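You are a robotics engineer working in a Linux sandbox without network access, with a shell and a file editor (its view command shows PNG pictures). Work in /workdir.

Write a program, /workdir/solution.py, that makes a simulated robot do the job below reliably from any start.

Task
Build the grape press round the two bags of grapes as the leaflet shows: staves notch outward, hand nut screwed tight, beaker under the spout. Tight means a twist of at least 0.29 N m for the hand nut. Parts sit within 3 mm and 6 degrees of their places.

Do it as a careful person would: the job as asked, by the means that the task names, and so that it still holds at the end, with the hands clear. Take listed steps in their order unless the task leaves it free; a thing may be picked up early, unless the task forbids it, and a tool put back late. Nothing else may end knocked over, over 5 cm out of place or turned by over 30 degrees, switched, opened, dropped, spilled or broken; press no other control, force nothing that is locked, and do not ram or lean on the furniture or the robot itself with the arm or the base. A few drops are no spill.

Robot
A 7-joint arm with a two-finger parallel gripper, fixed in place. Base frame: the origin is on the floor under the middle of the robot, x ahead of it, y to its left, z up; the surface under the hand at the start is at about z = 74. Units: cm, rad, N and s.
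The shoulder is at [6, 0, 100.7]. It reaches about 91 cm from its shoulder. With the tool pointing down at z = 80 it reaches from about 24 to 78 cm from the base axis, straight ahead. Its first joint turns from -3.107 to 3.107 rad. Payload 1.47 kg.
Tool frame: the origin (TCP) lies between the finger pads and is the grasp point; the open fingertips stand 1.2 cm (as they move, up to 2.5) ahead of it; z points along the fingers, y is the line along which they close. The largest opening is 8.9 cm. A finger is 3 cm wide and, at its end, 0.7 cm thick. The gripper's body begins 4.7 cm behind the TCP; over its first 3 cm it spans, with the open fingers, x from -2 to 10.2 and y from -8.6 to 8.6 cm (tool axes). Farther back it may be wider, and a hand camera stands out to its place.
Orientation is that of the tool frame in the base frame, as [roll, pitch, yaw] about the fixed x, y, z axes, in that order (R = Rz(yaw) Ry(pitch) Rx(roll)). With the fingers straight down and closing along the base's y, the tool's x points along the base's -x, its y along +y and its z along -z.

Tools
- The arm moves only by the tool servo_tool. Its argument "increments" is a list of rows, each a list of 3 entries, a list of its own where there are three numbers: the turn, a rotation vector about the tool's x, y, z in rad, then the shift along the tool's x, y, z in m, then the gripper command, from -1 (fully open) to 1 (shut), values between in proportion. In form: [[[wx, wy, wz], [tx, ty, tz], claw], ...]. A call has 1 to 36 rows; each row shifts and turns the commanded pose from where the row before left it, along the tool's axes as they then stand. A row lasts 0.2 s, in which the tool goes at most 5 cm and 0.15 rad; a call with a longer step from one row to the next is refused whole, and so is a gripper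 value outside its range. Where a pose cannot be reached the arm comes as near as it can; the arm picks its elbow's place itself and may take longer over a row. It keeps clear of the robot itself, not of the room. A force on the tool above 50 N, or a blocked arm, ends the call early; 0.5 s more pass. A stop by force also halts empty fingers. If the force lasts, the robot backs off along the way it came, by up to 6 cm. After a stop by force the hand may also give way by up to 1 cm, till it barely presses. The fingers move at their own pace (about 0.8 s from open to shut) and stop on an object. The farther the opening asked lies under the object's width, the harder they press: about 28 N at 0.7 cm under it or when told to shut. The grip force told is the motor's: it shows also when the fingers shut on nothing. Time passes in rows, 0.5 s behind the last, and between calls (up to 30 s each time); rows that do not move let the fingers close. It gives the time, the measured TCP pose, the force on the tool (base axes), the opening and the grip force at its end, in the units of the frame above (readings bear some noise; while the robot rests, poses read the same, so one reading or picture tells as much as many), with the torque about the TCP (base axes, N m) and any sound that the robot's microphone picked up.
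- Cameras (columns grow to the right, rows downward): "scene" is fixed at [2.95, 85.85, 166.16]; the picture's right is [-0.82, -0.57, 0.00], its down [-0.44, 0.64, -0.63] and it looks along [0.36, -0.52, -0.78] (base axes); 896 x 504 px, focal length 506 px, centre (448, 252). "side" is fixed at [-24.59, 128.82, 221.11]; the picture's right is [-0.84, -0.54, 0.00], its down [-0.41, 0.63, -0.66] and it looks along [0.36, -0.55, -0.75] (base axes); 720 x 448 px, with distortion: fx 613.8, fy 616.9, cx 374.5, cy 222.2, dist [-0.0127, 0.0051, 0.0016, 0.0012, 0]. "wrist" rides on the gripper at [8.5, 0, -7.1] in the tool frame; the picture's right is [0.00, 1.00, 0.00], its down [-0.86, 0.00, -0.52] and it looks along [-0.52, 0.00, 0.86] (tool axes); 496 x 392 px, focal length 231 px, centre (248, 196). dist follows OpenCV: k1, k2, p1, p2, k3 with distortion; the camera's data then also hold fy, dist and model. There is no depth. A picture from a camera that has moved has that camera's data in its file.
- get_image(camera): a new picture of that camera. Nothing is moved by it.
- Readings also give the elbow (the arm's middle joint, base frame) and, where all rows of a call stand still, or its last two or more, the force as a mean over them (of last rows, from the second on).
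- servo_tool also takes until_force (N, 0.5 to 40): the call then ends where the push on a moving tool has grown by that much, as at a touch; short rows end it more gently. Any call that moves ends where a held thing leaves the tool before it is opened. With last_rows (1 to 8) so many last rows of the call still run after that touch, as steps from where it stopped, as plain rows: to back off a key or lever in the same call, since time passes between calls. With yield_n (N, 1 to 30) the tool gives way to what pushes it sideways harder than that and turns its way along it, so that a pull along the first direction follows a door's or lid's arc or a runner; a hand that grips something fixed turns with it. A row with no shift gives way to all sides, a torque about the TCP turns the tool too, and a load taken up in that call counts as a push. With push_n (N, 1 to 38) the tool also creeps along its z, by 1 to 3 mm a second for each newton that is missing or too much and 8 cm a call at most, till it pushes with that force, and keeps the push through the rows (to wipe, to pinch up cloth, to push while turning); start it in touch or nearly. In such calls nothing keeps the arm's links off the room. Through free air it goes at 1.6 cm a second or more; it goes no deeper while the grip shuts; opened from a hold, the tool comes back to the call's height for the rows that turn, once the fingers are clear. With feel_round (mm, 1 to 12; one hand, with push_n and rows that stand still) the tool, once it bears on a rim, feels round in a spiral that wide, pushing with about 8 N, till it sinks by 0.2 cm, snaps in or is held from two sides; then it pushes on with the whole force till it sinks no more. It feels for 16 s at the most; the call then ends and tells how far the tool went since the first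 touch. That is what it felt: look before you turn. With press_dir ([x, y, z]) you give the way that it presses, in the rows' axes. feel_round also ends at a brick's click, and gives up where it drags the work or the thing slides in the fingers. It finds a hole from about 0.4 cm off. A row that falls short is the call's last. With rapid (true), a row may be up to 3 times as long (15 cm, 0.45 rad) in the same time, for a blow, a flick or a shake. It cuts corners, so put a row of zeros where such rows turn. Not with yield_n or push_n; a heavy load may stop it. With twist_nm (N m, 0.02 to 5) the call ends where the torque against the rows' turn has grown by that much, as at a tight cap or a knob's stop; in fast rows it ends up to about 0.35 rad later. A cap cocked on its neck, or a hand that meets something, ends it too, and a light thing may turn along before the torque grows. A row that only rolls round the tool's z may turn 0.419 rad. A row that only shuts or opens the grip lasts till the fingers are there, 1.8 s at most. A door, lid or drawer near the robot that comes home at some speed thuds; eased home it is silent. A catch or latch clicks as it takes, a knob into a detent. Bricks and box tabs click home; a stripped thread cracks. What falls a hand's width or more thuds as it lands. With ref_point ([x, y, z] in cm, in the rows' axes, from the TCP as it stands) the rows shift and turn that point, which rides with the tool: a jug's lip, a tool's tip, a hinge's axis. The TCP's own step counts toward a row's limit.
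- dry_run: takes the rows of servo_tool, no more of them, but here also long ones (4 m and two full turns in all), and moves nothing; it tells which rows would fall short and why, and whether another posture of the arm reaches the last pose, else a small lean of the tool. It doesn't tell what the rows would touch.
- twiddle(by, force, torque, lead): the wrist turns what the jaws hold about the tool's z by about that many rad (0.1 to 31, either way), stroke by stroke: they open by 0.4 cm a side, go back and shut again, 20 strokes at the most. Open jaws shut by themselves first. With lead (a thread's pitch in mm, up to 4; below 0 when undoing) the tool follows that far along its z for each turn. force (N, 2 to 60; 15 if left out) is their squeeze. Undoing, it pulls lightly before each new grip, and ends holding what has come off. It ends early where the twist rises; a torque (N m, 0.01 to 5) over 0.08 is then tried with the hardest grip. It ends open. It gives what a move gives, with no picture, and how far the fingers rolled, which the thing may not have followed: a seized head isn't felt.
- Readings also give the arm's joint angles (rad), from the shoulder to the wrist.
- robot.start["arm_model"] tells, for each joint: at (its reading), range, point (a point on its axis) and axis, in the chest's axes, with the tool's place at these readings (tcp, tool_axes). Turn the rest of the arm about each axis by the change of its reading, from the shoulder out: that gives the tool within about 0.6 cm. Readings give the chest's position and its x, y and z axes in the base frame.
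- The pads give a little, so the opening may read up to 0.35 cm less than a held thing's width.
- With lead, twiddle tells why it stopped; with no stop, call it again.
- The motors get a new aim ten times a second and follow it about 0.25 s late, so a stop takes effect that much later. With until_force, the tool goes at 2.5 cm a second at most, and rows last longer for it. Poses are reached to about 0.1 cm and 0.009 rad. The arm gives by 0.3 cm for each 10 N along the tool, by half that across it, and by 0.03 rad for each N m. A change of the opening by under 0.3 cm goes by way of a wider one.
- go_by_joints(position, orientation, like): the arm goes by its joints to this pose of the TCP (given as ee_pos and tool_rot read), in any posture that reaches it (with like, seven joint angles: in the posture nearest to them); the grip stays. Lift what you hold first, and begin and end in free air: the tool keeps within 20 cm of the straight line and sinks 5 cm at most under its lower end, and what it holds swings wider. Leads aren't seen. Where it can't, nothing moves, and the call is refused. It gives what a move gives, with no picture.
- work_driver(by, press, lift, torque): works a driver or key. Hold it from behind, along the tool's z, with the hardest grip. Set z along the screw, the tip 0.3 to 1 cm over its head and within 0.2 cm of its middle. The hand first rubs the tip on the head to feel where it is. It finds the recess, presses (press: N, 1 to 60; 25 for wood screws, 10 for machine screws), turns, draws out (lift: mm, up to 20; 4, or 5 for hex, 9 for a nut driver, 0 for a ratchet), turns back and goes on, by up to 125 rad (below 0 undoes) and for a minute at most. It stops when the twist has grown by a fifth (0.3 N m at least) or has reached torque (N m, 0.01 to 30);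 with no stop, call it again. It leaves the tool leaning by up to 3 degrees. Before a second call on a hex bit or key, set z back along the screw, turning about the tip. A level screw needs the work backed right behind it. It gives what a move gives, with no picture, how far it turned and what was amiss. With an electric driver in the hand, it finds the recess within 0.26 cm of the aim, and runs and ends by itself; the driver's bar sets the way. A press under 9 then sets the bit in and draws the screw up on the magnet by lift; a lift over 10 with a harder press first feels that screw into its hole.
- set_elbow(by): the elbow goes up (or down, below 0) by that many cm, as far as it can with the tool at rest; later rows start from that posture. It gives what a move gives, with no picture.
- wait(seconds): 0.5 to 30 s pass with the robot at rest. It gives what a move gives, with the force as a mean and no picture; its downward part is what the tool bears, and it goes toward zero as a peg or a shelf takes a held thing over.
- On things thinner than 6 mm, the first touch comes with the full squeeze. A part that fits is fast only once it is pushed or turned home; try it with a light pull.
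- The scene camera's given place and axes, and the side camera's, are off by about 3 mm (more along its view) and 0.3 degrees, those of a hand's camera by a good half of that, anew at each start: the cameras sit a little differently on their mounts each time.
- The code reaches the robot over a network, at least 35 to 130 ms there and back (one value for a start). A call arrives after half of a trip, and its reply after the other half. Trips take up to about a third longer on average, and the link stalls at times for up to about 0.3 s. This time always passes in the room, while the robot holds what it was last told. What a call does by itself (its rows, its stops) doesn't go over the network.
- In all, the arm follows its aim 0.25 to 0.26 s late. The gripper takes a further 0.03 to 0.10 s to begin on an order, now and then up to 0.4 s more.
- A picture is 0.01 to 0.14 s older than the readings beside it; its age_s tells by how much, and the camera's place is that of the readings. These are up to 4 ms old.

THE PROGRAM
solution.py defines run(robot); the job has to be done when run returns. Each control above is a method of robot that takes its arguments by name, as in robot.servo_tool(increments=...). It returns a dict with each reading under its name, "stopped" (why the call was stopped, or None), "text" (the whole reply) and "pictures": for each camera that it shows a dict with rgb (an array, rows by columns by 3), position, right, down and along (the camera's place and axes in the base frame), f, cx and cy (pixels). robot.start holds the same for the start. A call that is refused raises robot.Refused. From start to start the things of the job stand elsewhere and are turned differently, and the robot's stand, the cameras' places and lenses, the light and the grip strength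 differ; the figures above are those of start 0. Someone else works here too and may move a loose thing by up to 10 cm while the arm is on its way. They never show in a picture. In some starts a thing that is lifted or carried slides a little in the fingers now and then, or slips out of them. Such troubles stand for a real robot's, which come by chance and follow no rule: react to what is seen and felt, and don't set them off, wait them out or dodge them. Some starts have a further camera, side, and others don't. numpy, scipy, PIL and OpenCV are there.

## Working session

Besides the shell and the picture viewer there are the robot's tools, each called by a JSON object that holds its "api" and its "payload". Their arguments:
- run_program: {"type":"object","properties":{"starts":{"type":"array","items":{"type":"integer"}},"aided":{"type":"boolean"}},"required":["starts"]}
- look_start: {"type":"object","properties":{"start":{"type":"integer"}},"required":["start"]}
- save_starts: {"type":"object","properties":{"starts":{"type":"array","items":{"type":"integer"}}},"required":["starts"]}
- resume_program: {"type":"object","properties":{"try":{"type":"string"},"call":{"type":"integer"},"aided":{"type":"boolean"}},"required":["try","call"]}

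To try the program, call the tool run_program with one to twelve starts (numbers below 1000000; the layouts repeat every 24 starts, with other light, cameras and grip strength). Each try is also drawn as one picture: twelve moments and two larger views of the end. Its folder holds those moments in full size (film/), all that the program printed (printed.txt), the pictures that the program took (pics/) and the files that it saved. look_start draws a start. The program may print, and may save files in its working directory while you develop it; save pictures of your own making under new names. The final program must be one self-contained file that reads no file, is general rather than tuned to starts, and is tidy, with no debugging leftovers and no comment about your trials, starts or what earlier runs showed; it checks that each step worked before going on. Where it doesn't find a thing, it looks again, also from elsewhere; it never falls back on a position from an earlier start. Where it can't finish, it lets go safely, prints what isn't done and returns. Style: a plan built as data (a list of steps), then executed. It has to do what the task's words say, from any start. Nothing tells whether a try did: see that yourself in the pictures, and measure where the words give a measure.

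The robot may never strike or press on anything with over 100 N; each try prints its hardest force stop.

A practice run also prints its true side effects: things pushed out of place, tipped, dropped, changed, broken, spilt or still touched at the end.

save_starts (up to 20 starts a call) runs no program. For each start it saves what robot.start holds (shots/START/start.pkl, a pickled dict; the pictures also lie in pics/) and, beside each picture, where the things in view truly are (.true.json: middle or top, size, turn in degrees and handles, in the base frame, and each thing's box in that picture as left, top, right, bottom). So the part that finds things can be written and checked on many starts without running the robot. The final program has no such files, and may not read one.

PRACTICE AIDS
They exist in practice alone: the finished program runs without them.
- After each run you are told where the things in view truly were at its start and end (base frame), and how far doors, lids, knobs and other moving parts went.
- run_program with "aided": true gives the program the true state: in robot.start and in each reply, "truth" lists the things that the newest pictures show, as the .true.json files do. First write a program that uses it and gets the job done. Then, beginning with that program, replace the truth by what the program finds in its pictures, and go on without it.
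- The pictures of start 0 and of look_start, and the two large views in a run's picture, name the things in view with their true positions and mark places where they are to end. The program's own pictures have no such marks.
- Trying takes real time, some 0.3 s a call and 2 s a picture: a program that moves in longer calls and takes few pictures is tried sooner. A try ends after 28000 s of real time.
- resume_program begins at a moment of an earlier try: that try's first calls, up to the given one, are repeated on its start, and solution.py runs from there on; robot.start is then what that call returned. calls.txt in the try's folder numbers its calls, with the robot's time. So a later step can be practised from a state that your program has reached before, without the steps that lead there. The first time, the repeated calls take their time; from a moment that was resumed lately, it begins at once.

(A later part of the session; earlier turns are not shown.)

```bash
cd /workdir/dev; cat src/a_geom.py src/b_models.py src/bb_kinds.py
```

```text
"""Builds the grape press round the two bags of grapes, in the order of the leaflet.

Every part has a small solid model. Its pose is found by laying the model's edges over
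pictures from the hand camera: before it is gripped, while it is held and after it is placed.
Units are cm, rad, N and s; a pose is a 4 x 4 matrix in the robot's base frame.
"""
from copy import copy
from dataclasses import dataclass
from functools import cache, cached_property
from itertools import islice, product, takewhile

import cv2
import numpy as np
from numpy import pi
from numpy.linalg import inv, norm
from scipy.sparse.csgraph import dijkstra
from scipy.spatial import ConvexHull, KDTree
from scipy.spatial.transform import Rotation

# ---------------------------------------------------------------- poses and solids

SIGHTS = np.array([[np.cos(up) * np.cos(a), np.cos(up) * np.sin(a), np.sin(up)]
                   for up in np.radians(np.arange(-80, 81, 20))
                   for a in np.linspace(0, 2 * pi, round(4 + 14 * np.cos(up)), endpoint=False) + 0.1])


def shift(x=0.0, y=0.0, z=0.0):
    pose = np.eye(4)
    pose[:3, 3] = x, y, z
    return pose


def turn(x=0.0, y=0.0, z=0.0):
    """The pose of a rotation vector."""
    pose = np.eye(4)
    pose[:3, :3] = cv2.Rodrigues(np.array([x, y, z], float))[0]
    return pose


def rolled(height, x=0.0, y=0.0):
    """A turn about a level axis at some height."""
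    return shift(z=height) @ turn(x, y) @ shift(z=-height)


def screw(six):
    """The pose of a shift (three numbers) and a rotation vector (three more)."""
    return shift(*six[:3]) @ turn(*six[3:])


def unscrew(pose):
    return np.r_[pose[:3, 3], Rotation.from_matrix(pose[:3, :3]).as_rotvec()]


def moved(pose, points):
    return np.asarray(points, float) @ pose[:3, :3].T + pose[:3, 3]


def unit(vectors):
    return vectors / np.maximum(norm(vectors, axis=-1, keepdims=True), 1e-9)


def wrap(angle):
    return (angle + pi) % (2 * pi) - pi


def bearing(vector):
    return np.arctan2(vector[1], vector[0])


def apart(a, b):
    """The distance and the angle between two poses."""
    six = unscrew(inv(a) @ b)
    return norm(six[:3]), norm(six[3:])


def circle(radius, count=32, phase=0.0):
    angles = phase + np.arange(count) * 2 * pi / count
    return np.c_[radius * np.cos(angles), radius * np.sin(angles)]


def octagon(apothem):
    return circle(apothem / np.cos(pi / 8), 8, -pi / 8)


def rectangle(x0, x1, y0, y1):
    return np.array([[x0, y0], [x1, y0], [x1, y1], [x0, y1]], float)


def segment(radius, cut, count):
    """The part of a circle beyond the line y = cut."""
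    first = np.arcsin(cut / radius)
    angles = np.linspace(first, pi - first, count + 1)
    return radius * np.c_[np.cos(angles), np.sin(angles)]


def level(outline, *heights):
    """The corners of an outline at each of some heights."""
    return np.vstack([np.c_[outline, np.full(len(outline), z)] for z in heights])


def box(x0, x1, y0, y1, z0, z1):
    return level(rectangle(x0, x1, y0, y1), z0, z1)


def faces_of(corners):
    """The planes of the convex hull, as outward normal and offset."""
    planes = ConvexHull(corners).equations
    same = np.abs(planes[:, None] - planes).max(axis=2) < 1e-4
    return planes[~np.tril(same, -1).any(axis=1)]


def edges_of(corners):
    """The hull's edges, each as its two ends and the normals of its two faces."""
    planes = faces_of(corners)
    on = np.abs(corners @ planes[:, :3].T + planes[:, 3]) < 1e-4
    shared = np.triu(on.T.astype(int) @ on, 1)
    return [(*corners[on[:, i] & on[:, j]], planes[i, :3], planes[j, :3])
            for i, j in zip(*np.nonzero(shared == 2))]


def outline(points, normal=(0, 0, 1), closed=True):
    """Edges that lie in a face, such as the rim of a hole."""
    normal = np.array(normal, float)
    edges = [(a, b, normal, normal) for a, b in zip(points, np.roll(points, -1, axis=0))]
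    return edges if closed else edges[:-1]


def along_edges(edges, step):
    """Cuts edges into short stretches. Gives their middles, spans and the normals beside them."""
    rows = []
    for a, b, left, right in edges:
        count = max(1, round(norm(b - a) / step))
        rows += [(a + (b - a) * (i + 0.5) / count, (b - a) / count, left, right) for i in range(count)]
    return np.reshape(rows, (-1, 4, 3)).swapaxes(0, 1)


class Shape:
    """A union of convex solids, with sample points along the edges that a camera may see.

    The edges are those of `solids` and the `lines`; `bulk` only takes up room.
    A `rounded` shape shows nothing but its outline.
    """

    def __init__(self, solids=(), lines=(), bulk=(), step=0.4, rounded=False):
        self.solids = [*solids, *bulk]
        self.corners = np.vstack(self.solids)
        self.radius = norm(self.corners, axis=1).max()
        self.low, self.high = self.corners.min(axis=0), self.corners.max(axis=0)
        self.middle = (self.low + self.high) / 2
        planes = [faces_of(solid) for solid in self.solids]
        self.planes = np.vstack(planes).astype(np.float32)
        self.starts = np.cumsum([0] + [len(p) for p in planes[:-1]])
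        edges = along_edges([edge for solid in solids for edge in edges_of(solid)], step)
        points, _, left, right = edges
        filled = [self.distance(points + 0.03 * way) < -1e-3 for way in (left - right, right - left, left + right)]
        seam = (filled[0] | filled[1]) & ~filled[2]
        self.points, self.spans, self.left, self.right = np.hstack([along_edges(lines, step), edges[:, ~seam]])
        bend = np.sum(self.left * self.right, axis=1)
        self.sharp = ((bend < 0.6) & (not rounded)) | (bend > 0.99999)

    @cached_property
    def frame(self):
        """Points on all corners and edges: where two shapes meet, one's frame is in the other."""
        edges = [edge for solid in self.solids for edge in edges_of(solid)]
        return np.vstack([self.corners, along_edges(edges, 0.8)[0]])

    @cached_property
    def core(self):
        """Points spread evenly through the inside."""
        points = np.random.default_rng(0).uniform(self.low, self.high, (6000, 3))
        depth = -self.distance(points)
        return points[depth > min(0.25, 0.4 * np.median(depth[depth > 0]))]

    def over_planes(self, points):
        return np.float32(points) @ self.planes[:, :3].T + self.planes[:, 3]

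    def distance(self, points):
        """About how far points lie outside the shape; below zero inside it."""
        return np.maximum.reduceat(self.over_planes(points), self.starts, axis=1).min(axis=1)

    def hides(self, points, eye, margin):
        """Which points the shape, grown by a margin, hides from the eye."""
        here, there = self.over_planes(points) - margin, self.over_planes(eye) - margin
        with np.errstate(divide="ignore", invalid="ignore"):
            crossing = here / (here - there)
        enter = np.where(here > 0, np.where(there > 0, 2, crossing), 0)
        leave = np.where((here <= 0) & (there > 0), crossing, 1)
        return (np.maximum.reduceat(enter, self.starts, axis=1)
                < np.minimum.reduceat(leave, self.starts, axis=1)).any(axis=1)

    def seen_from(self, eye):
        """The numbers of the edge points that show from the eye."""
        sight = eye - self.points
        left, right = np.sum(sight * self.left, axis=1) > 0, np.sum(sight * self.right, axis=1) > 0
        chosen = np.flatnonzero((left != right) | (self.sharp & left))
        return chosen[~self.hides(self.points[chosen], eye, -0.02)]


@dataclass(eq=False)
class Body:
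    shape: Shape
    pose: np.ndarray

    @property
    def middle(self):
        return moved(self.pose, self.shape.middle)

    @property
    def lowest(self):
        return (self.shape.corners @ self.pose[2, :3]).min() + self.pose[2, 3]

    def shifted(self, offset):
        return Body(self.shape, shift(*offset) @ self.pose)


def gap(body, others, enough=1.0):
    """The distance from a body to the nearest of the others, counted up to `enough`."""
    for other in others:
        if norm(body.pose[:3, 3] - other.pose[:3, 3]) > body.shape.radius + other.shape.radius + enough:
            continue
        for a, b in ((body, other), (other, body)):
            points = moved(inv(b.pose) @ a.pose, a.shape.frame)
            reach = (b.shape.high - b.shape.low) / 2 + max(enough, 0)
            near = (np.abs(points - b.shape.middle) < reach).all(axis=1)
            if near.any():
                enough = min(enough, b.shape.distance(points[near]).min())
    return enough


# ---------------------------------------------------------------- models of the things

TABLE = 74.0
BOARD = 1.1
DOWN = np.diag([1.0, -1, -1, 1])


def drum(radius, *heights, count=32):
    return level(circle(radius, count), *heights)


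def ring_shape(radius, hole, height):
    return Shape([drum(radius, 0, height)], outline(drum(hole, height, count=16))
                 + outline(drum(hole, 0, count=16), (0, 0, -1)))


def press_shape():
    """The base of the press. Its origin is on the table under the spindle, x toward the spout."""
    rims = [circle(radius, 24, pi / 24) for radius in (8.3, 7.93)]
    lines = outline(level(octagon(6.29), 9.2)) + outline(level(octagon(4.66), 9.16))
    lines += outline(level(rectangle(-8.78, 14.39, -8.59, 8.59), BOARD))
    lines += outline(drum(0.48, 21.03, count=12))
    for rim in rims:
        lines += outline(level(rim, 8.82), closed=False)
    lines += outline(drum(2.93, BOARD + 0.42) + [11.3, 0, 0])
    strokes = [[[8.1, side * 1.11, 8.82], [10.3, side * 1.11, 7.74]] for side in (-1, 1)]
    bulk = [box(-8.8, 14.4, -8.6, 8.6, 0, BOARD), drum(4.6, 0, 1.8, count=12), drum(3.2, 0, 7, count=8),
            level(rims[0], 6.9, 7.3), box(-4.7, 4.7, -0.58, 0.58, 7, 8.75),
            np.vstack([drum(0.6, 7, 20.85, count=12), drum(0.48, 21.03, count=12)]),
            np.vstack([box(7.9, 8, -1.1, 1.1, 6.9, 8.8), box(10.3, 10.4, -1.1, 1.1, 6.9, 7.7)])]
    for k in range(8):
        spin = turn(z=k * pi / 4)
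        strokes += [moved(spin, [[x, -1.6, z], [x, 1.6, z]]) for x, z in ((5.91, 9.2), (4.98, 9.16))]
        strokes += [moved(spin, [[5, y, 9.16], [5.8, y, 9.16]]) for y in (-1.73, 1.73)]
        bulk.append(moved(spin, level(np.vstack([octagon(6.29)[:2], octagon(4.68)[:2]]), 7, 9.16)))
        bulk.append(moved(spin, level(np.vstack([rims[0][:4], rims[1][:4:3]]), 7, 8.82)))
    for stroke in strokes:
        lines += outline(np.array(stroke), closed=False)
    return Shape(lines=lines, bulk=bulk, step=0.5)


def rack_shape():
    """The rack on its board. Its origin is on the table amid the eight pockets."""
    rails, lines = [], outline(level(rectangle(-13, 13, -6.3, 23.6), BOARD))
    for y in (-3.1, 3.1):
        rails += [box(-12, 12, y + side * 0.56, y + side * 1.29, BOARD, 3.3) for side in (-1, 1)]
        for x, half in product((-6.2, 0, 6.2), (0.59, 1.29)):
            lines += outline(level(rectangle(x - half, x + half, y - 0.56, y + 0.56), 3.3))[1::2]
    return Shape(rails, lines, [box(-13, 13, -6.3, 23.6, 0, BOARD)], step=0.8)


def leaflet_shape():
    lean = turn(x=1.06)
    sheet = moved(lean, level(rectangle(-21, 21, 0.8, 30.6), 0))
    return Shape(lines=outline(sheet, lean[:3, 2]), bulk=[np.vstack([sheet, sheet * [1, 1, 0]])], step=1)


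def bag_shape():
    plan = segment(4.48, 0.67, 10) - [0, 2.575]
    return Shape([np.vstack([level(0.9 * plan - [0, 0.03], 0, 5.8), level(plan, 0.43, 5.37)])], rounded=True)


def stave_shape():
    """A stave, upright, with its notch toward -y."""
    tenon = np.vstack([box(-1.7, 1.7, -0.15, 0.45, 7.2, 8.75), level(rectangle(-1.7, 1.7, 0.11, 0.45), 9.2)])
    seams = [edge for side in (-1, 1)
             for edge in outline(level([(side * 1.7, -0.15), (side * 1.7, 0.45)], 7.2), (side, 0, 0), False)]
    return Shape([box(-1.7, 1.7, -0.45, 0.45, 0, 7.2), tenon], seams, step=0.25)


def hoop_shape():
    wall = level(np.vstack([octagon(6)[:2], octagon(5.72)[:2]]), 0, 1.6)
    walls = [moved(turn(z=k * pi / 4), wall) for k in range(8)]
    lines = [edge for solid in walls for edge in edges_of(solid) if norm(edge[1] - edge[0]) > 3]
    return Shape([box(side * 6, side * 8.4, -0.56, 0.56, 0, 1.6) for side in (-1, 1)], lines, walls)


def nut_shape():
    lobes = np.vstack([tip + circle(0.9, 18, bearing(tip) - pi / 6)[:4] for tip in circle(1.75, 6)])
    knob = np.vstack([level(0.95 * lobes, 1.0, 2.6), level(lobes, 1.25, 2.35)])
    return Shape([knob, drum(1.3, 0, 1.0, count=20)], outline(drum(0.64, 2.6, count=16))
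                 + outline(drum(0.64, 0, count=16), (0, 0, -1)))


def fingertip(opening):
    """How far the fingertips stand ahead of the TCP."""
    return np.sqrt(5.5 ** 2 - (opening / 2 - 0.9) ** 2) - 2.99


@cache
def hand_shape(opening):
    """The gripper with its camera and the wrist, in the tool frame."""
    pad, tip = opening / 2, fingertip(opening)
    finger = [box(-1.5, 1.5, pad, pad + 0.7, tip - 2.2, tip),
              box(-1.6, 1.6, pad, pad + 1.15, tip - 4, tip - 2.1),
              np.vstack([box(-1.6, 1.6, pad + 0.4, pad + 1.7, tip - 5.1, tip - 4),
                         box(-1.6, 1.6, 1.3, 2.7, -8, -7)]),
              level([(pad + 1.2, tip - 4.1), (pad + 3, tip - 5.3), (5.3 + 0.8 * pad, tip - 6.3 - 0.4 * pad),
                     (5.2 + 0.8 * pad, tip - 6.8 - 0.4 * pad), (4.5, -9.5)], -0.8, 0.8)[:, [2, 0, 1]]]
    body = [box(-2, 2, -5.2, 5.2, -7.7, -4.7),
            np.vstack([level(rectangle(-2, 2, -5.2, 5.2), -7.7), box(-3.8, 3.8, -4.6, 4.6, -15, -11)]),
            box(-6, -3, -2.2, 2.2, -13.6, -9), drum(5, -30, -15, count=8),
            box(7.2, 11.2, -2.2, 2.2, -10.3, -6.2),
            np.vstack([box(3, 4, -0.6, 0.6, -13.8, -12), box(8, 9, -0.6, 0.6, -10, -8.3)])]
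    return Shape(bulk=finger + [solid * [1, -1, 1] for solid in finger] + body)


PRESS, RACK, LEAFLET = press_shape(), rack_shape(), leaflet_shape()
TRAY = Shape([box(-13, 13, -15, 15, 0, BOARD)], step=1)
BALL = Shape(bulk=[np.vstack([drum(6.5, -2.7, 2.7, count=8), drum(2.7, -6.5, 6.5, count=8)])])
FUNNEL = Shape(bulk=[np.vstack([drum(3.6, 0.4, count=12), drum(8.5, 6, 20, count=12)])])

# The bench that the press is fixed to, in the press's frame: its front edge, its free end and the walls.
BENCH_FRONT, BENCH_END, SIDE_WALL, BACK_WALL = -23.0, -50.0, 67.0, 54.0


# ---------------------------------------------------------------- the kinds of parts

@dataclass
class Pinch:
    """Two opposite faces for the pads. The frame lies between them; they span its x and z.

    The fingers may come from its `sides`, counted in quarter turns from its z to its x, to some `depths`.
    """
    frame: np.ndarray
    width: float
    length: float
    height: float
    cost: float = 0.0
    sides: tuple = (0, 1, 2, 3)
    depths: tuple = (1.2, 1.8, 2.5, 3.2)


@dataclass(eq=False)
class Kind:
    """A kind of part. It looks the same after 1 / `folds` of a turn and, if `flips`, upside down.

    `hue` gives the middle and the spread of its colour, `downs` the ways it may lie once fallen
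    and `alike` the moves after which it looks nearly the same.
    """
    name: str
    shape: Shape
    hue: tuple
    pinches: list
    folds: int = 1
    flips: bool = False
    downs: tuple = ()
    alike: tuple = ()

    @cached_property
    def twins(self):
        sides = [np.eye(4), rolled(self.shape.middle[2], y=pi)][:1 + self.flips]
        return np.array([side @ turn(z=2 * pi * k / self.folds) for side in sides for k in range(self.folds)])

    def nearest_twin(self, pose, goal):
        """The same pose, told in the way that is nearest to a goal."""
        twins = pose @ self.twins
        pose = twins[np.einsum("nij,ij->n", twins[:, :3, :3], goal[:3, :3]).argmax()]
        if self.folds > 2:
            pose = pose @ turn(z=bearing(goal[:3, 0] @ pose[:3, :3]))
        return pose

    def resting(self, down):
        """The pose in which a direction of the part points down and it lies on the origin."""
        pose = np.eye(4)
        pose[:3, :3] = Rotation.align_vectors([[0, 0, -1]], [unit(np.array(down, float))])[0].as_matrix()
        return shift(*-moved(pose, self.shape.middle)[:2], -Body(self.shape, pose).lowest) @ pose

    @cached_property
    def rests(self):
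        return [self.resting(down) for down in ((0, 0, -1), *self.downs)]

    @cached_property
    def tipped(self):
        """The ways to rest, level or leaning a little to some side."""
        tips = [np.eye(4)] + [turn(*axis, 0) for axis in circle(0.35, 6)]
        return [self.resting(-(tip @ rest)[2, :3]) for rest in self.rests for tip in tips]

    @cached_property
    def tilts(self):
        """Poses on the ground with, all in all, every direction of the part downward."""
        downs = [(0, 0, -1)]
        for sight in SIGHTS:
            if np.max(self.twins[:, :3, :3] @ sight @ np.transpose(downs)) < 0.97:
                downs.append(sight)
        return [self.resting(down) for down in downs]

    @cached_property
    def slants(self):
        """The tilts, with the part's middle at the origin."""
        return [shift(*-moved(pose, self.shape.middle)) @ pose for pose in self.tilts]

    def nearest_down(self, pose):
        """The direction of the part that would point down if it came to rest from a pose."""
        downs = np.vstack([-(rest @ self.twins)[:, 2, :3] for rest in self.rests])
        return downs[np.argmin(downs @ pose[2, :3])]

    @cached_property
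    def grips(self):
        """The ways to hold it: tool poses in its frame, with their widths and costs."""
        rows = [row for pinch in self.pinches for quarter in pinch.sides for row in self.grips_of(pinch, quarter)]
        return [np.array(column) for column in zip(*rows)]

    def grips_of(self, pinch, quarter):
        """The grips on a pinch from one of its four sides. A large patch near the weight is cheap."""
        frame = pinch.frame @ turn(y=quarter * pi / 2)
        wide, top = np.roll([pinch.length / 2, pinch.height / 2], quarter)
        steps = np.linspace(-0.95, 0.95, 20)
        face = np.array([(x * wide, 0, z * top) for x in steps for z in steps])
        points = moved(inv(frame), self.shape.frame)
        ledges = points[(np.abs(points[:, 1]) > pinch.width / 2 + 0.1) & (points[:, 2] < 0.01 - top), 2]
        bottom = ledges.max(initial=points[:, 2].min())
        weight = moved(inv(frame), self.shape.core.mean(axis=0))
        floors = {max(top - depth, bottom + min(0.1 * (top - bottom) + 0.08, 0.25)) for depth in pinch.depths}
        for floor, offset, lean in product(floors, np.linspace(-1, 1, 19) * (wide + 1.2), np.arange(-4, 5) * pi / 12):
            height = floor + 1.5 * abs(np.sin(lean))
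            tips = shift(offset - np.tan(lean) * (top - height) / 2, 0, height) @ turn(y=lean) @ DOWN
            x, _, z = moved(inv(tips), face).T
            touched = (np.abs(x) < 1.5) & (z < 0) & (z > -3.6)
            area = touched.mean() * 4 * wide * top
            if area > min(0.35, 1.2 * wide * top):
                patch = face[touched]
                lever = abs(patch[:, 0].mean() - weight[0]) / norm(patch.std(axis=0))
                cost = pinch.cost + 1.5 / area + 0.1 * lever + 0.4 * abs(x[touched].mean())
                for side in (0, pi):
                    yield frame @ tips @ shift(z=-fingertip(pinch.width - 0.3)) @ turn(z=side), pinch.width, cost


GREY, WOOD = (0.1, -0.08, 0.2, 0.2), (0.38, -0.53, 0.22, 0.25)
ENDWISE, FLATWISE = turn(z=pi / 2), turn(x=pi / 2)
BEAKER = Kind("beaker", Shape([np.vstack([drum(2.52, 0), drum(2.61, 4.6)])], outline(drum(2.32, 4.6))),
              (0.13, -0.12, 0.25, 0.28),
              [Pinch(shift(z=2.3), 5.2, 1, 4.6, sides=(0, 1, 2)), Pinch(shift(z=2.3) @ FLATWISE, 4.6, 3, 5, 4, (0,))],
              24, downs=((1, 0, 0), (0, 0, 1)), alike=(rolled(2.3, pi),))
BAG = Kind("bag", bag_shape(), (0.36, 0.05, 0.33, 0.19),
           [Pinch(shift(z=2.9), 3.8, 3.2, 5, sides=(0, 1)),
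            Pinch(shift(0, -0.3, 2.9) @ FLATWISE, 5.8, 5, 2.8, sides=(0, 1, 2)),
            Pinch(shift(0, -1.2, 2.9) @ ENDWISE, 8.6, 1.2, 3, 1, (1,), (1.2,)),
            Pinch(shift(0, -2.575, 2.9) @ turn(z=1.27) @ shift(0.98, 0.21), 8.55, 2, 3, 1, (3,), (2.85,))],
           flips=True, downs=((0, -1, 0), (0, 1, 0)), alike=tuple(rolled(2.9, k * pi / 2) for k in (1, 2, 3)))
STAVE = Kind("stave", stave_shape(), WOOD,
             [Pinch(shift(z=3.6), 0.9, 3.4, 7.2, sides=(0,)), Pinch(shift(0, 0.15, 8.15), 0.6, 3.4, 1.5, 2, (0, 1, 3)),
              Pinch(shift(z=4.6) @ ENDWISE, 3.4, 0.9, 9.2, 2), Pinch(shift(z=3.6), 0.9, 3.4, 7.2, 3, (1, 2, 3))],
             downs=((0, 1, 0), (0, -1, 0), (1, 0, 0), (-1, 0, 0)),
             alike=(turn(z=pi), *(rolled(z, *spin) for z in (3.6, 4.6) for spin in pi * np.eye(2))))
HOOP = Kind("hoop", hoop_shape(), GREY,
            [Pinch(shift(7.2, 0, 0.8), 1.12, 2.4, 1.6, sides=(0, 1)),
             *(Pinch(turn(z=k * pi / 4) @ shift(0, 5.86, 0.8), 0.28, 3, 1.6, sides=(0,)) for k in (-1, 0, 1)),
             *(Pinch(turn(z=k * pi / 4) @ shift(0, -5, 0.8) @ FLATWISE, 1.6, 1, 2, 5, (0,)) for k in (-1, 0, 1)),
             Pinch(shift(7.2, 0, 0.8) @ FLATWISE, 1.6, 2.4, 1.12, 4, (1,))], 2, True)
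PLATE = Kind("half plate", Shape([level(segment(4.85, 0.66, 12) - [0, 2.6], 0, 1.2),
                                  box(-3.08, 3.08, -0.6, 0.6, 1.2, 2.6)]), WOOD,
             [Pinch(shift(z=1.9), 1.2, 6.16, 1.4, sides=(0, 1, 3)),
              Pinch(shift(z=1.9) @ ENDWISE, 6.16, 1.2, 1.4, sides=(0, 1, 3)),
              Pinch(shift(0, 0.155, 0.6), 4.19, 3, 1.2, 1.5), Pinch(shift(z=1.3) @ FLATWISE, 2.6, 6.16, 1.2, 3),
              Pinch(shift(0, -1.27, 0.6) @ FLATWISE, 1.2, 7, 1.34, 3, (0,)),
              Pinch(shift(0, 1.4, 0.6) @ FLATWISE, 1.2, 3, 1.6, 3, (2,))],
             downs=((0, -1, 0), (0, 1.4, 1.65), (0, -1.4, 1.34), (0, 0, 1)))
BLOCK = Kind("block", Shape([box(-3.9, 3.9, -1, 1, 0, 2.2)]), (0.2, -0.39, 0.2, 0.22),
             [Pinch(shift(z=1.1), 2, 7.8, 2.2, sides=(0, 1)), Pinch(shift(z=1.1) @ ENDWISE, 7.8, 2, 2.2, sides=(0, 1)),
              Pinch(shift(z=1.1) @ FLATWISE, 2.2, 7.8, 2, sides=(0, 1))],
             2, True, ((0, 1, 0), (1, 0, 0)), (rolled(1.1, pi / 2),))
DISC = Kind("disc", ring_shape(2.78, 0.68, 1.2), GREY,
            [Pinch(shift(z=0.6), 5.56, 1, 1.2, sides=(0, 1)), Pinch(shift(z=0.6) @ FLATWISE, 1.2, 1, 5.5, 3, (0,))],
            24, True, ((1, 0, 0),))
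WASHER = Kind("washer", ring_shape(1.5, 0.67, 0.6), (0.3, -0.9, 0.27, 0.42),
              [Pinch(shift(z=0.3), 3, 1, 0.6, sides=(0, 1)), Pinch(shift(z=0.3) @ FLATWISE, 0.6, 1, 3, 3, (0,))],
              24, True)
NUT = Kind("hand nut", nut_shape(), (1.25, -0.14, 0.7, 0.3),
           [*(Pinch(shift(z=1.8) @ turn(z=k * pi / 12), 5.4, 1.5, 1.4, sides=(0, 1, 2)) for k in range(4)),
            Pinch(shift(z=1.3) @ FLATWISE, 2.6, 1, 2.6, 3, (0,))],
           6, downs=((0, 0, 1), (0, 0.6, -0.8), (0.6, 0, -0.8), (1, 0, 0), (0, 1, 0)),
           alike=(rolled(1.3, pi), rolled(1.8, pi)))
```

```bash
cd /workdir/dev; cat src/c_vision.py src/d_search.py src/e_arm.py
```

```text
# ---------------------------------------------------------------- laying models over pictures


def camera_pose(picture):
    pose = shift(*picture["position"])
    axes = np.array([picture["right"], picture["down"], picture["along"]]).T
    pose[:3, :3] = Rotation.from_matrix(axes).as_matrix()
    return pose


class View:
    """A picture with its camera. `hand` is the gripper as it stands in that picture."""

    def __init__(self, picture, pose, hand=None):
        self.rgb, self.pose, self.hand = picture["rgb"], pose, hand
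        self.focal = picture["f"]
        self.centre = np.array([picture["cx"], picture["cy"]]) - 0.5
        self.size = np.array(self.rgb.shape[1::-1])
        self.smooth = cv2.GaussianBlur(np.float32(self.rgb), (0, 0), 0.6)
        tone = 24 * np.sqrt(self.smooth + 16)
        self.slope_x = cv2.Scharr(tone, cv2.CV_32F, 1, 0, scale=1 / 32)
        self.slope_y = cv2.Scharr(tone, cv2.CV_32F, 0, 1, scale=1 / 32)
        self.free = np.zeros(self.rgb.shape[:2], np.uint8)
        self.free[3:-3, 3:-3] = 1
        self.edge_maps = {}
        if hand:
            covered = self.cover(hand)
            self.free[cv2.dilate(covered, np.ones((7, 7), np.uint8)) > 0] = 0

    @property
    def eye(self):
        return self.pose[:3, 3]

    def project(self, points):
        local = (points - self.eye) @ self.pose[:3, :3]
        return self.centre + self.focal * local[..., :2] / np.maximum(local[..., 2:], 0.05)

    def on_plane(self, pixels, height):
        """Where the rays of some pixels meet a level plane."""
        pixels = np.atleast_2d(pixels)
        rays = np.c_[(pixels - self.centre) / self.focal, np.ones(len(pixels))] @ self.pose[:3, :3].T
        return self.eye + rays * (height - self.eye[2]) / np.minimum(rays[:, 2:], -0.01)

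    def cells(self, pixels):
        """Row and column of pixels, kept inside the picture."""
        whole = np.clip(pixels + 0.5, 0, self.size - 1).astype(np.int32)
        return whole[..., 1], whole[..., 0]

    def shows(self, points):
        return self.free[self.cells(self.project(points))] > 0

    def cover(self, body):
        """The mask of the pixels that a body covers."""
        mask = np.zeros(self.rgb.shape[:2], np.uint8)
        for solid in body.shape.solids:
            corners = moved(body.pose, solid)
            if ((corners - self.eye) @ self.pose[:3, 2]).min() > 1:
                cv2.fillConvexPoly(mask, cv2.convexHull(np.int32(np.round(self.project(corners)))), 1)
        return mask

    def unexplained(self, bodies):
        """The same view with the edges of some bodies blanked out, and all of the leaflet."""
        view = copy(self)
        view.ridges, view.free, view.edge_maps = self.ridges, self.free.copy(), {}
        for body in bodies:
            shape = body.shape
            chosen = self.visible(shape, body.pose, bodies)
            ends = [self.project(moved(body.pose, (shape.points + side * shape.spans)[chosen])) for side in (-0.5, 0.5)]
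            cv2.polylines(view.free, list(np.int32(np.round(np.stack(ends, axis=1)))), False, 0, 2)
            if shape is LEAFLET:
                view.free[self.cover(body) > sum(self.cover(other) for other in bodies if other is not body)] = 0
        return view

    def visible(self, shape, pose, others=()):
        """The numbers of a shape's edge points that this view should show."""
        chosen = shape.seen_from(moved(inv(pose), self.eye))
        chosen = chosen[self.shows(moved(pose, shape.points[chosen]))]
        sight = unit(pose[:3, 3] - self.eye)
        for other in others:
            aside = norm(np.cross(sight, other.pose[:3, 3] - self.eye))
            if aside < shape.radius + other.shape.radius:
                back = inv(other.pose)
                points = moved(back @ pose, shape.points[chosen])
                chosen = chosen[~other.shape.hides(points, moved(back, self.eye), -0.08)]
        return chosen

    @cached_property
    def hues(self):
        """The logarithms of red and blue over green."""
        return np.log((self.smooth[..., ::2] + 8) / (self.smooth[..., 1:2] + 8))

    @cached_property
    def ridges(self):
        """For each of eight slants, how distinct (0 to 1) an edge of that slant is at each pixel."""
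        layers = []
        for slant in np.arange(8) * pi / 8:
            nx, ny = float(-np.sin(slant)), float(np.cos(slant))
            slope = self.slope_x * nx + self.slope_y * ny
            layers.append(np.sqrt(cv2.transform(slope * slope, np.ones((1, 3)))))
        ridges = []
        for k, across in enumerate(layers):
            step = 2.5 * np.array([-np.sin(k * pi / 8), np.cos(k * pi / 8)])
            sides = [cv2.warpAffine(across, np.c_[np.eye(2), side * step], tuple(self.size)) for side in (-1, 1)]
            rise = np.maximum(across - np.maximum((sides[0] + sides[1]) / 2, 2 * layers[k - 4]), 0)
            ridges.append(np.uint8(255 * rise ** 2 / (rise ** 2 + 5.0 ** 2)) * self.free)
        return np.array(ridges)

    def edge_map(self, blur):
        """The ridges, spread over some pixels. It is zero only where the picture shows nothing."""
        if blur not in self.edge_maps:
            layers = []
            for layer in self.ridges:
                best = np.maximum(layer, 1)
                for k in range(1, blur + 1):
                    layer = cv2.dilate(layer, cv2.getStructuringElement(k % 2, (3, 3)))
                    best = np.maximum(best, cv2.convertScaleAbs(layer, alpha=1 - (k / (blur + 0.7)) ** 2))
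                layers.append(best * self.free)
            self.edge_maps[blur] = np.array(layers)
        return self.edge_maps[blur]

    def find_edges(self, points, spans, reach):
        """Seeks an edge within `reach` pixels across each stretch of a model's edge.

        Gives where it is, its normal, how distinct it is (0 to 1) and the stretch's length.
        """
        pixels = self.project(points)
        along = self.project(points + spans / 2) - self.project(points - spans / 2)
        normals = unit(along) @ [[0, 1], [-1, 0]]
        offsets = np.arange(-reach - 2.5, reach + 2.6, 0.5)
        grid = np.float32(pixels[:, None] + offsets[:, None] * normals[:, None])
        sx, sy = (cv2.remap(s, grid, None, cv2.INTER_CUBIC) for s in (self.slope_x, self.slope_y))
        nx, ny = np.float32(normals.T[:, :, None, None])
        across, askew = norm(sx * nx + sy * ny, axis=2), norm(sx * ny - sy * nx, axis=2)
        peak, before, after = across[:, 5:-5], across[:, 4:-6], across[:, 6:-4]
        rise = peak - np.maximum(np.minimum(across[:, :-10], across[:, 10:]), 1.5 * askew[:, 5:-5])
        rise = np.maximum(rise, 0) * ((peak >= before) & (peak > after))
        quality = rise ** 2 / (rise ** 2 + 4.0 ** 2)
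        merit = rise / (rise + 12) * np.exp(-0.5 * (offsets[5:-5] / (0.8 * reach)) ** 2)
        best = np.arange(len(points)), merit.argmax(axis=1)
        bend = np.maximum(2 * peak[best] - before[best] - after[best], 1e-6)
        offset = offsets[5:-5][best[1]] + np.clip(0.25 * (after[best] - before[best]) / bend, -0.25, 0.25)
        return pixels + offset[:, None] * normals, normals, quality[best], norm(along, axis=1)

    def misfit(self, points, found, normals):
        """How far points lie from their edges in pixels, and its slope as each point moves."""
        local = (points - self.eye) @ self.pose[:3, :3]
        depth = np.maximum(local[:, 2:], 0.05)
        slope = np.c_[normals, -np.sum(normals * local[:, :2] / depth, axis=1)] * self.focal / depth
        return np.sum((self.project(points) - found) * normals, axis=1), slope @ self.pose[:3, :3].T


def slopes_in(frame, points, slope):
    """The slopes of a misfit as its points are shifted and turned along a frame's axes."""
    local = slope @ frame[:3, :3]
    return np.c_[local, np.cross(moved(inv(frame), points), local)]


def match_edges(view, shape, pose, chosen, reach):
    points = shape.points[chosen]
    found, normals, quality, length = view.find_edges(
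        moved(pose, points), shape.spans[chosen] @ pose[:3, :3].T, reach)
    return points, found, normals, quality, np.minimum(length / 4, 1)


def fit(shape, pose, views, reaches=(5, 3, 2, 1.5), others=(), leeway=(1, 1, 1, 0.3, 0.3, 0.3),
        frame=None):
    """Moves a pose till the shape's edges lie on those of the pictures.

    `leeway` tells how far the pose may be off, along and about the axes of `frame`.
    """
    frame = shift(*pose[:3, 3]) if frame is None else frame
    first, in_frame, stiffness = frame, inv(frame) @ pose, np.diag(1 / np.square(leeway))
    for reach in reaches:
        chosen = [(view, view.visible(shape, pose, others)) for view in views]
        matches = [(view, *match_edges(view, shape, pose, c, reach)) for view, c in chosen if len(c)]
        for spread in (0.6 * reach, 0.4 * reach, 0.3 * reach):
            normal, pull = stiffness.copy(), stiffness @ unscrew(inv(first) @ frame)
            for view, points, found, normals, quality, share in matches:
                points = moved(pose, points)
                error, slope = view.misfit(points, found, normals)
                rows = slopes_in(frame, points, slope)
                weight = quality * share / (1 + (error / spread) ** 2) ** 2 / (0.5 * reach) ** 2
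                normal += rows.T @ (rows * weight[:, None])
                pull += rows.T @ (weight * error)
            frame = frame @ screw(-np.linalg.solve(normal, pull))
            pose = frame @ in_frame
    return pose


def borne_out(shape, pose, views, others):
    """For each view, the normals and lengths of a shape's visible edges, and how well (0 to 1) each shows."""
    for view in views:
        chosen = view.visible(shape, pose, others)
        if len(chosen):
            points, found, normals, quality, share = match_edges(view, shape, pose, chosen, 2)
            error = view.misfit(moved(pose, points), found, normals)[0]
            blur = np.hypot(0.9, 0.06 * view.focal / norm(pose[:3, 3] - view.eye))
            yield normals, share, quality * np.exp(-0.5 * (error / blur) ** 2)


def support(shape, pose, views, others=()):
    """The share of the shape's visible edges that the pictures bear out, all slants counting alike."""
    borne, total = 0.0, 1.0
    for normals, share, shown in borne_out(shape, pose, views, others):
        borne += abs(np.linalg.det(normals.T * share * shown @ normals)) ** 0.5
        total += abs(np.linalg.det(normals.T * share @ normals)) ** 0.5
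    return borne / total


def evidence(shape, pose, views, others):
    """A score to tell like poses apart: edges that show count for a pose, missing ones against it."""
    return sum(share @ (shown - 0.4) for _, share, shown in borne_out(shape, pose, views, others))


# ---------------------------------------------------------------- searching pictures for a shape


@cache
def sketches(shape):
    """For each line of sight, both ends of some short stretches of the edges that show."""
    table = []
    for sight in SIGHTS:
        seen = shape.seen_from(shape.middle + 35 * sight)
        seen = seen if len(seen) else np.arange(len(shape.points))
        run = np.cumsum(norm(np.cross(shape.spans[seen], sight), axis=1))
        seen = seen[np.searchsorted(run, (np.arange(48) + 0.5) / 48 * run[-1])]
        table.append(np.vstack([shape.points[seen], shape.points[seen] + 0.2 * unit(shape.spans[seen])]))
    return np.float32(table).swapaxes(1, 2).copy()


def likeness(shape, poses, views, blur):
    """A quick score for many poses: how well edges within `blur` pixels match their sketches."""
    score, count = np.zeros(len(poses)), np.zeros(len(poses))
    middles = poses[:, :3, :3] @ shape.middle + poses[:, :3, 3]
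    for view in views:
        shown = np.flatnonzero(view.shows(middles) & (norm(middles - view.eye, axis=1) < 0.26 * view.focal))
        for first in range(0, len(shown), 4000):
            some = shown[first:first + 4000]
            local = np.float32(inv(view.pose) @ poses[some])
            sight = np.einsum("ni,nij->nj", view.eye - middles[some], poses[some, :3, :3])
            ends = local[:, :3, :3] @ sketches(shape)[(sight @ SIGHTS.T).argmax(axis=1)] + local[:, :3, 3:]
            u, v = (ends[:, k] / ends[:, 2] * view.focal + float(view.centre[k] + 0.5) for k in (0, 1))
            slant = np.int32(np.arctan2(v[:, 48:] - v[:, :48], u[:, 48:] - u[:, :48]) * (8 / pi) + 8.5) & 7
            found = view.edge_map(blur)[slant, np.int32(np.clip(v[:, :48], 0, view.size[1] - 1)),
                                        np.int32(np.clip(u[:, :48], 0, view.size[0] - 1))]
            score[some] += found.sum(axis=1) / 255
            count[some] += np.count_nonzero(found, axis=1)
    return score / (count + 12)


def scatter(spots, rests, yaws):
    """All poses made of a spot, a way to rest and a turn about the upright."""
    stances = np.array([turn(z=yaw) @ rest for rest in rests for yaw in yaws])
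    poses = np.tile(stances, (len(spots), 1, 1))
    poses[:, :3, 3] += np.repeat(spots, len(stances), axis=0)
    return poses


def leaders(shape, poses, scores, count, spacing):
    """The best poses that differ from each other."""
    order = np.argsort(-scores)[:3000]
    marks = poses[order, :3, :3] @ np.array([shape.low, shape.high]).T + poses[order, :3, 3:]
    marks, chosen = marks.reshape(-1, 6), []
    while len(order) and len(chosen) < count:
        chosen.append(order[0])
        far = norm(marks - marks[0], axis=1) > spacing
        order, marks = order[far], marks[far]
    return poses[chosen]


def search(shape, poses, views, count=6, blur=5, stray=(0.5, 0.5, 0.4, 0.1, 0.1, 0.1)):
    """Picks the likeliest of some rough poses and betters each by trying others around it."""
    random = np.random.default_rng(0)
    poses = leaders(shape, poses, likeness(shape, poses, views, blur), 6 * count, 2.5)
    for size, blur in ((1, blur), (0.7, 3), (0.45, 2), (0.3, 2)):
        six = random.normal(size=(len(poses), 70, 6)) * stray * size
        six[:, 0] = 0
        tries = np.repeat(poses[:, None], 70, axis=1)
        spins = Rotation.from_rotvec(six[..., 3:].reshape(-1, 3)).as_matrix().reshape(-1, 70, 3, 3)
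        turned = spins @ tries[..., :3, :3]
        tries[..., :3, 3] += six[..., :3] + (tries[..., :3, :3] - turned) @ shape.middle
        tries[..., :3, :3] = turned
        scores = likeness(shape, tries.reshape(-1, 4, 4), views, blur).reshape(-1, 70)
        poses = tries[np.arange(len(poses)), scores.argmax(axis=1)]
    return leaders(shape, poses, scores.max(axis=1), count, 2.0)


def lattice(middle, half, step, heights=(TABLE,)):
    steps = np.arange(-half, half + step / 2, step)
    return np.array([(middle[0] + x, middle[1] + y, z) for x, y, z in product(steps, steps, heights)])


def red_patch(view):
    """Where the largest red patch lies at the height of the press's bowl, and its area in cm2."""
    red, green, blue = np.moveaxis(view.smooth, 2, 0)
    mask = np.uint8((red > 1.9 * green + 10) & (red > 1.6 * blue) & (green < 1.4 * blue + 12)) * view.free
    mask = cv2.morphologyEx(mask, cv2.MORPH_CLOSE, np.ones((7, 7), np.uint8))
    count, _, stats, middles = cv2.connectedComponentsWithStats(mask)
    if count < 2:
        return None, 0
    largest = 1 + stats[1:, 4].argmax()
    place = view.on_plane(middles[largest], TABLE + 7.5)[0]
    return place, stats[largest, 4] * (norm(place - view.eye) / view.focal) ** 2


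def pair_edges(shape, pose, view):
    """Pairs a shape's edges with those of one picture, whose camera may be a little off."""
    poses = [fit(shape, shift(x, y) @ pose, [view], (3, 2, 2, 1.5), leeway=(1, 1, 1, 0.02, 0.02, 0.03))
             for x, y in product(np.linspace(-1.2, 1.2, 7), repeat=2)]
    pose = max(poses, key=lambda pose: support(shape, pose, [view]))
    return match_edges(view, shape, pose, view.visible(shape, pose), 1.5)


def calibrate(shape, pose, views):
    """Fits a standing shape's pose together with how the hand camera sits on its mount."""
    stiffness = 1 / np.square([1, 1, 0.01, 3e-4, 3e-4, 0.3] + [0.2] * 3 + [0.004] * 3)
    total, matches = np.zeros(12), [pair_edges(shape, pose, view) for view in views]
    for reach in (20, 6, 3, 1.5, 1.5, 1.5, 1, 1, 1):
        if reach < 2:
            matches = [match_edges(view, shape, pose, view.visible(shape, pose), reach) for view in views]
        normal, pull = np.diag(stiffness), stiffness * total
        for view, (points, found, normals, quality, share) in zip(views, matches):
            points = moved(pose, points)
            error, slope = view.misfit(points, found, normals)
            rows = np.c_[slopes_in(pose, points, slope), -slopes_in(view.pose, points, slope)]
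            weight = quality * share / (1 + (2 * error / reach) ** 2)
            normal += rows.T @ (rows * weight[:, None])
            pull += rows.T @ (weight * error)
        step = -np.linalg.solve(normal, pull)
        total += step
        pose = pose @ screw(step[:6])
        for view in views:
            view.pose = view.pose @ screw(step[6:])
    return pose


# ---------------------------------------------------------------- the arm

class Trouble(Exception):
    """A step did not work out."""


class Arm:
    """The robot's readings, its kinematics and its plain moves.

    `aim` is the commanded pose. After a stop it is `adrift`: known only roughly.
    """

    def __init__(self, robot):
        self.robot = robot
        model = robot.start["arm_model"]
        chest = shift(*robot.start["chest position"])
        chest[:3, :3] = np.transpose(robot.start["chest axes"])
        self.rest, self.limits = np.array(model["at"]), np.array(model["range"])
        self.pivots = moved(chest, model["point"])
        self.axes = unit(np.array(model["axis"]) @ chest[:3, :3].T)
        self.rest_pose = shift(*moved(chest, model["tcp"]))
        self.rest_pose[:3, :3] = Rotation.from_matrix(
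            chest[:3, :3] @ np.transpose(model["tool_axes"])).as_matrix()
        self.shoulder = self.pivots[1]
        self.note(robot.start)
        self.aim = self.before = self.pose
        self.adrift = False
        self.widest = max(self.opening, 8.8)
        self.claw = -1.0

    def note(self, reply):
        self.pose = shift(*reply["ee_pos"])
        self.pose[:3, :3] = Rotation.from_euler("xyz", reply["tool_rot"]).as_matrix()
        self.joints = np.array(reply["joint angles"])
        self.opening, self.force = reply["opening"], np.array(reply["ft_force"])
        self.reply = reply
        return reply

    def hand(self, pose=None, opening=None):
        opening = self.opening if opening is None else opening
        return Body(hand_shape(round(opening, 1)), self.pose if pose is None else pose)

    def forward(self, joints):
        """The tool poses for rows of joint angles, with each joint's pivot and axis."""
        chain, pivots, axes = np.tile(np.eye(4), (len(joints), 1, 1)), [], []
        for pivot, axis, angles in zip(self.pivots, self.axes, (joints - self.rest).T):
            pivots.append(chain[:, :3, :3] @ pivot + chain[:, :3, 3])
            axes.append(chain[:, :3, :3] @ axis)
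            link = np.tile(np.eye(4), (len(joints), 1, 1))
            link[:, :3, :3] = Rotation.from_rotvec(np.outer(angles, axis)).as_matrix()
            link[:, :3, 3] = pivot - link[:, :3, :3] @ pivot
            chain = chain @ link
        return chain @ self.rest_pose, np.stack(pivots, axis=1), np.stack(axes, axis=1)

    def solve(self, poses):
        """The joint angles of tool poses with the elbow up, and which poses are in easy reach."""
        poses = np.reshape(poses, (-1, 4, 4))
        joints = np.tile([0, 0.2, 0, 1.9, 0, 1.0, 0], (len(poses), 1))
        joints[:, 0] = bearing((poses[:, :3, 3] - 25 * poses[:, :3, 2] - self.shoulder).T)
        joints[:, 6] = wrap(joints[:, 0] - bearing(poses[:, :3, 1].T) - pi / 2)
        busy = np.arange(len(poses))
        for _ in range(16):
            reached, pivots, axes = self.forward(joints[busy])
            twist = Rotation.from_matrix(poses[busy, :3, :3] @ reached[:, :3, :3].swapaxes(1, 2))
            error = np.c_[(poses[busy, :3, 3] - reached[:, :3, 3]) / 30, twist.as_rotvec()]
            rows = np.dstack([np.cross(axes, reached[:, None, :3, 3] - pivots) / 30, axes])
            rows[:, 2] = 0
            step = np.linalg.solve(rows @ rows.swapaxes(1, 2) + 1e-3 * np.eye(7), rows @ error[..., None])[..., 0]
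            joints[busy] += step / np.maximum(1, np.abs(step).max(axis=1, keepdims=True) / 0.5)
            busy = busy[np.abs(error).max(axis=1) > 1e-3]
            if not len(busy):
                break
        joints = wrap(joints - [0, 0, 0, 1.5, 0, 0, 0]) + [0, 0, 0, 1.5, 0, 0, 0]
        spare = np.array([0.1, 0.1, 0.1, 0.02, 0.1, 0.1, 0.06])
        easy = ((joints > self.limits[:, 0] + spare) & (joints < self.limits[:, 1] - spare)).all(axis=1)
        easy &= (joints[:, 3] > 0.62) & (joints[:, 5] > 0.15) & (np.abs(joints[:, 4]) < 1.9)
        easy[busy] = False
        return joints, easy

    def stretch(self, poses):
        """About how far the wrist is from the shoulder, and how far the last joint is turned."""
        flange = poses[..., :3, 3] - 24.7 * poses[..., :3, 2] - self.shoulder
        x, y, z = np.moveaxis(np.einsum("...i,...ij->...j", flange, poses[..., :3, :3]), -1, 0)
        return np.hypot(np.hypot(x, y) - 7.6, z), np.abs(np.arctan2(y, x))

    def links(self, joints):
        """Balls along the forearm and the wrist."""
        elbow, wrist, flange = self.forward(joints[None])[1][0, [3, 4, 6]]
        return [Body(BALL, shift(*point)) for point in (*np.linspace(elbow, wrist, 6), (wrist + flange) / 2)]

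    def call(self, tool, **arguments):
        """Runs one of the robot's controls. Gives why it was stopped, if it was."""
        self.before = self.pose
        try:
            return self.note(getattr(self.robot, tool)(**arguments))["stopped"]
        except self.robot.Refused as refusal:
            raise Trouble(f"the robot refused: {refusal}") from refusal

    def jump(self, pose):
        """Goes to a pose by the joints or, if the robot finds no such way, along it in straight pieces."""
        joints = self.solve(pose)[0][0]
        try:
            stopped = self.call("go_by_joints", position=pose[:3, 3].tolist(), like=joints.tolist(),
                                orientation=Rotation.from_matrix(pose[:3, :3]).as_euler("xyz").tolist())
        except Trouble:
            path = np.linspace(self.joints, joints, int(np.abs(joints - self.joints).max() / 0.3) + 2)[1:]
            return next(filter(None, map(self.glide, [*self.forward(path)[0][:-1], pose])), None)
        self.aim, self.adrift = self.pose if stopped else pose, bool(stopped)
        return stopped

    def glide(self, pose, step=2.0, **options):
        """Goes straight to a pose in steps of that many cm."""
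        six = unscrew(inv(self.aim) @ pose)
        count = min(36, int(max(norm(six[:3]) / step, norm(six[3:]) / min(0.12, 0.1 * step))) + 1)
        rows = [[(six[3:] / count).tolist(),
                 (six[:3] @ turn(*six[3:] * i / count)[:3, :3] / count / 100).tolist(), self.claw]
                for i in range(count)]
        stopped = self.call("servo_tool", increments=rows, **options)
        if stopped:
            gone, scale = unscrew(inv(self.aim) @ self.pose), np.repeat([1, 100], 3)
            pose = self.aim @ screw(six * np.clip(gone * scale @ six / (six * scale @ six + 1e-9), 0, 1))
            self.adrift = True
        elif self.adrift:
            pose = shift(*0.4 * (self.pose - pose)[:3, 3]) @ pose
        self.aim = pose if apart(self.pose, pose)[0] < 0.6 else self.pose
        return stopped

    def twiddle(self, **arguments):
        stopped = self.call("twiddle", **arguments)
        self.aim = self.pose
        return stopped

    def grip(self, opening):
        self.claw = float(np.clip(1 - 2 * opening / self.widest, -1, 1))
        return self.call("servo_tool", increments=[[[0, 0, 0], [0, 0, 0], self.claw]] * 3)
```

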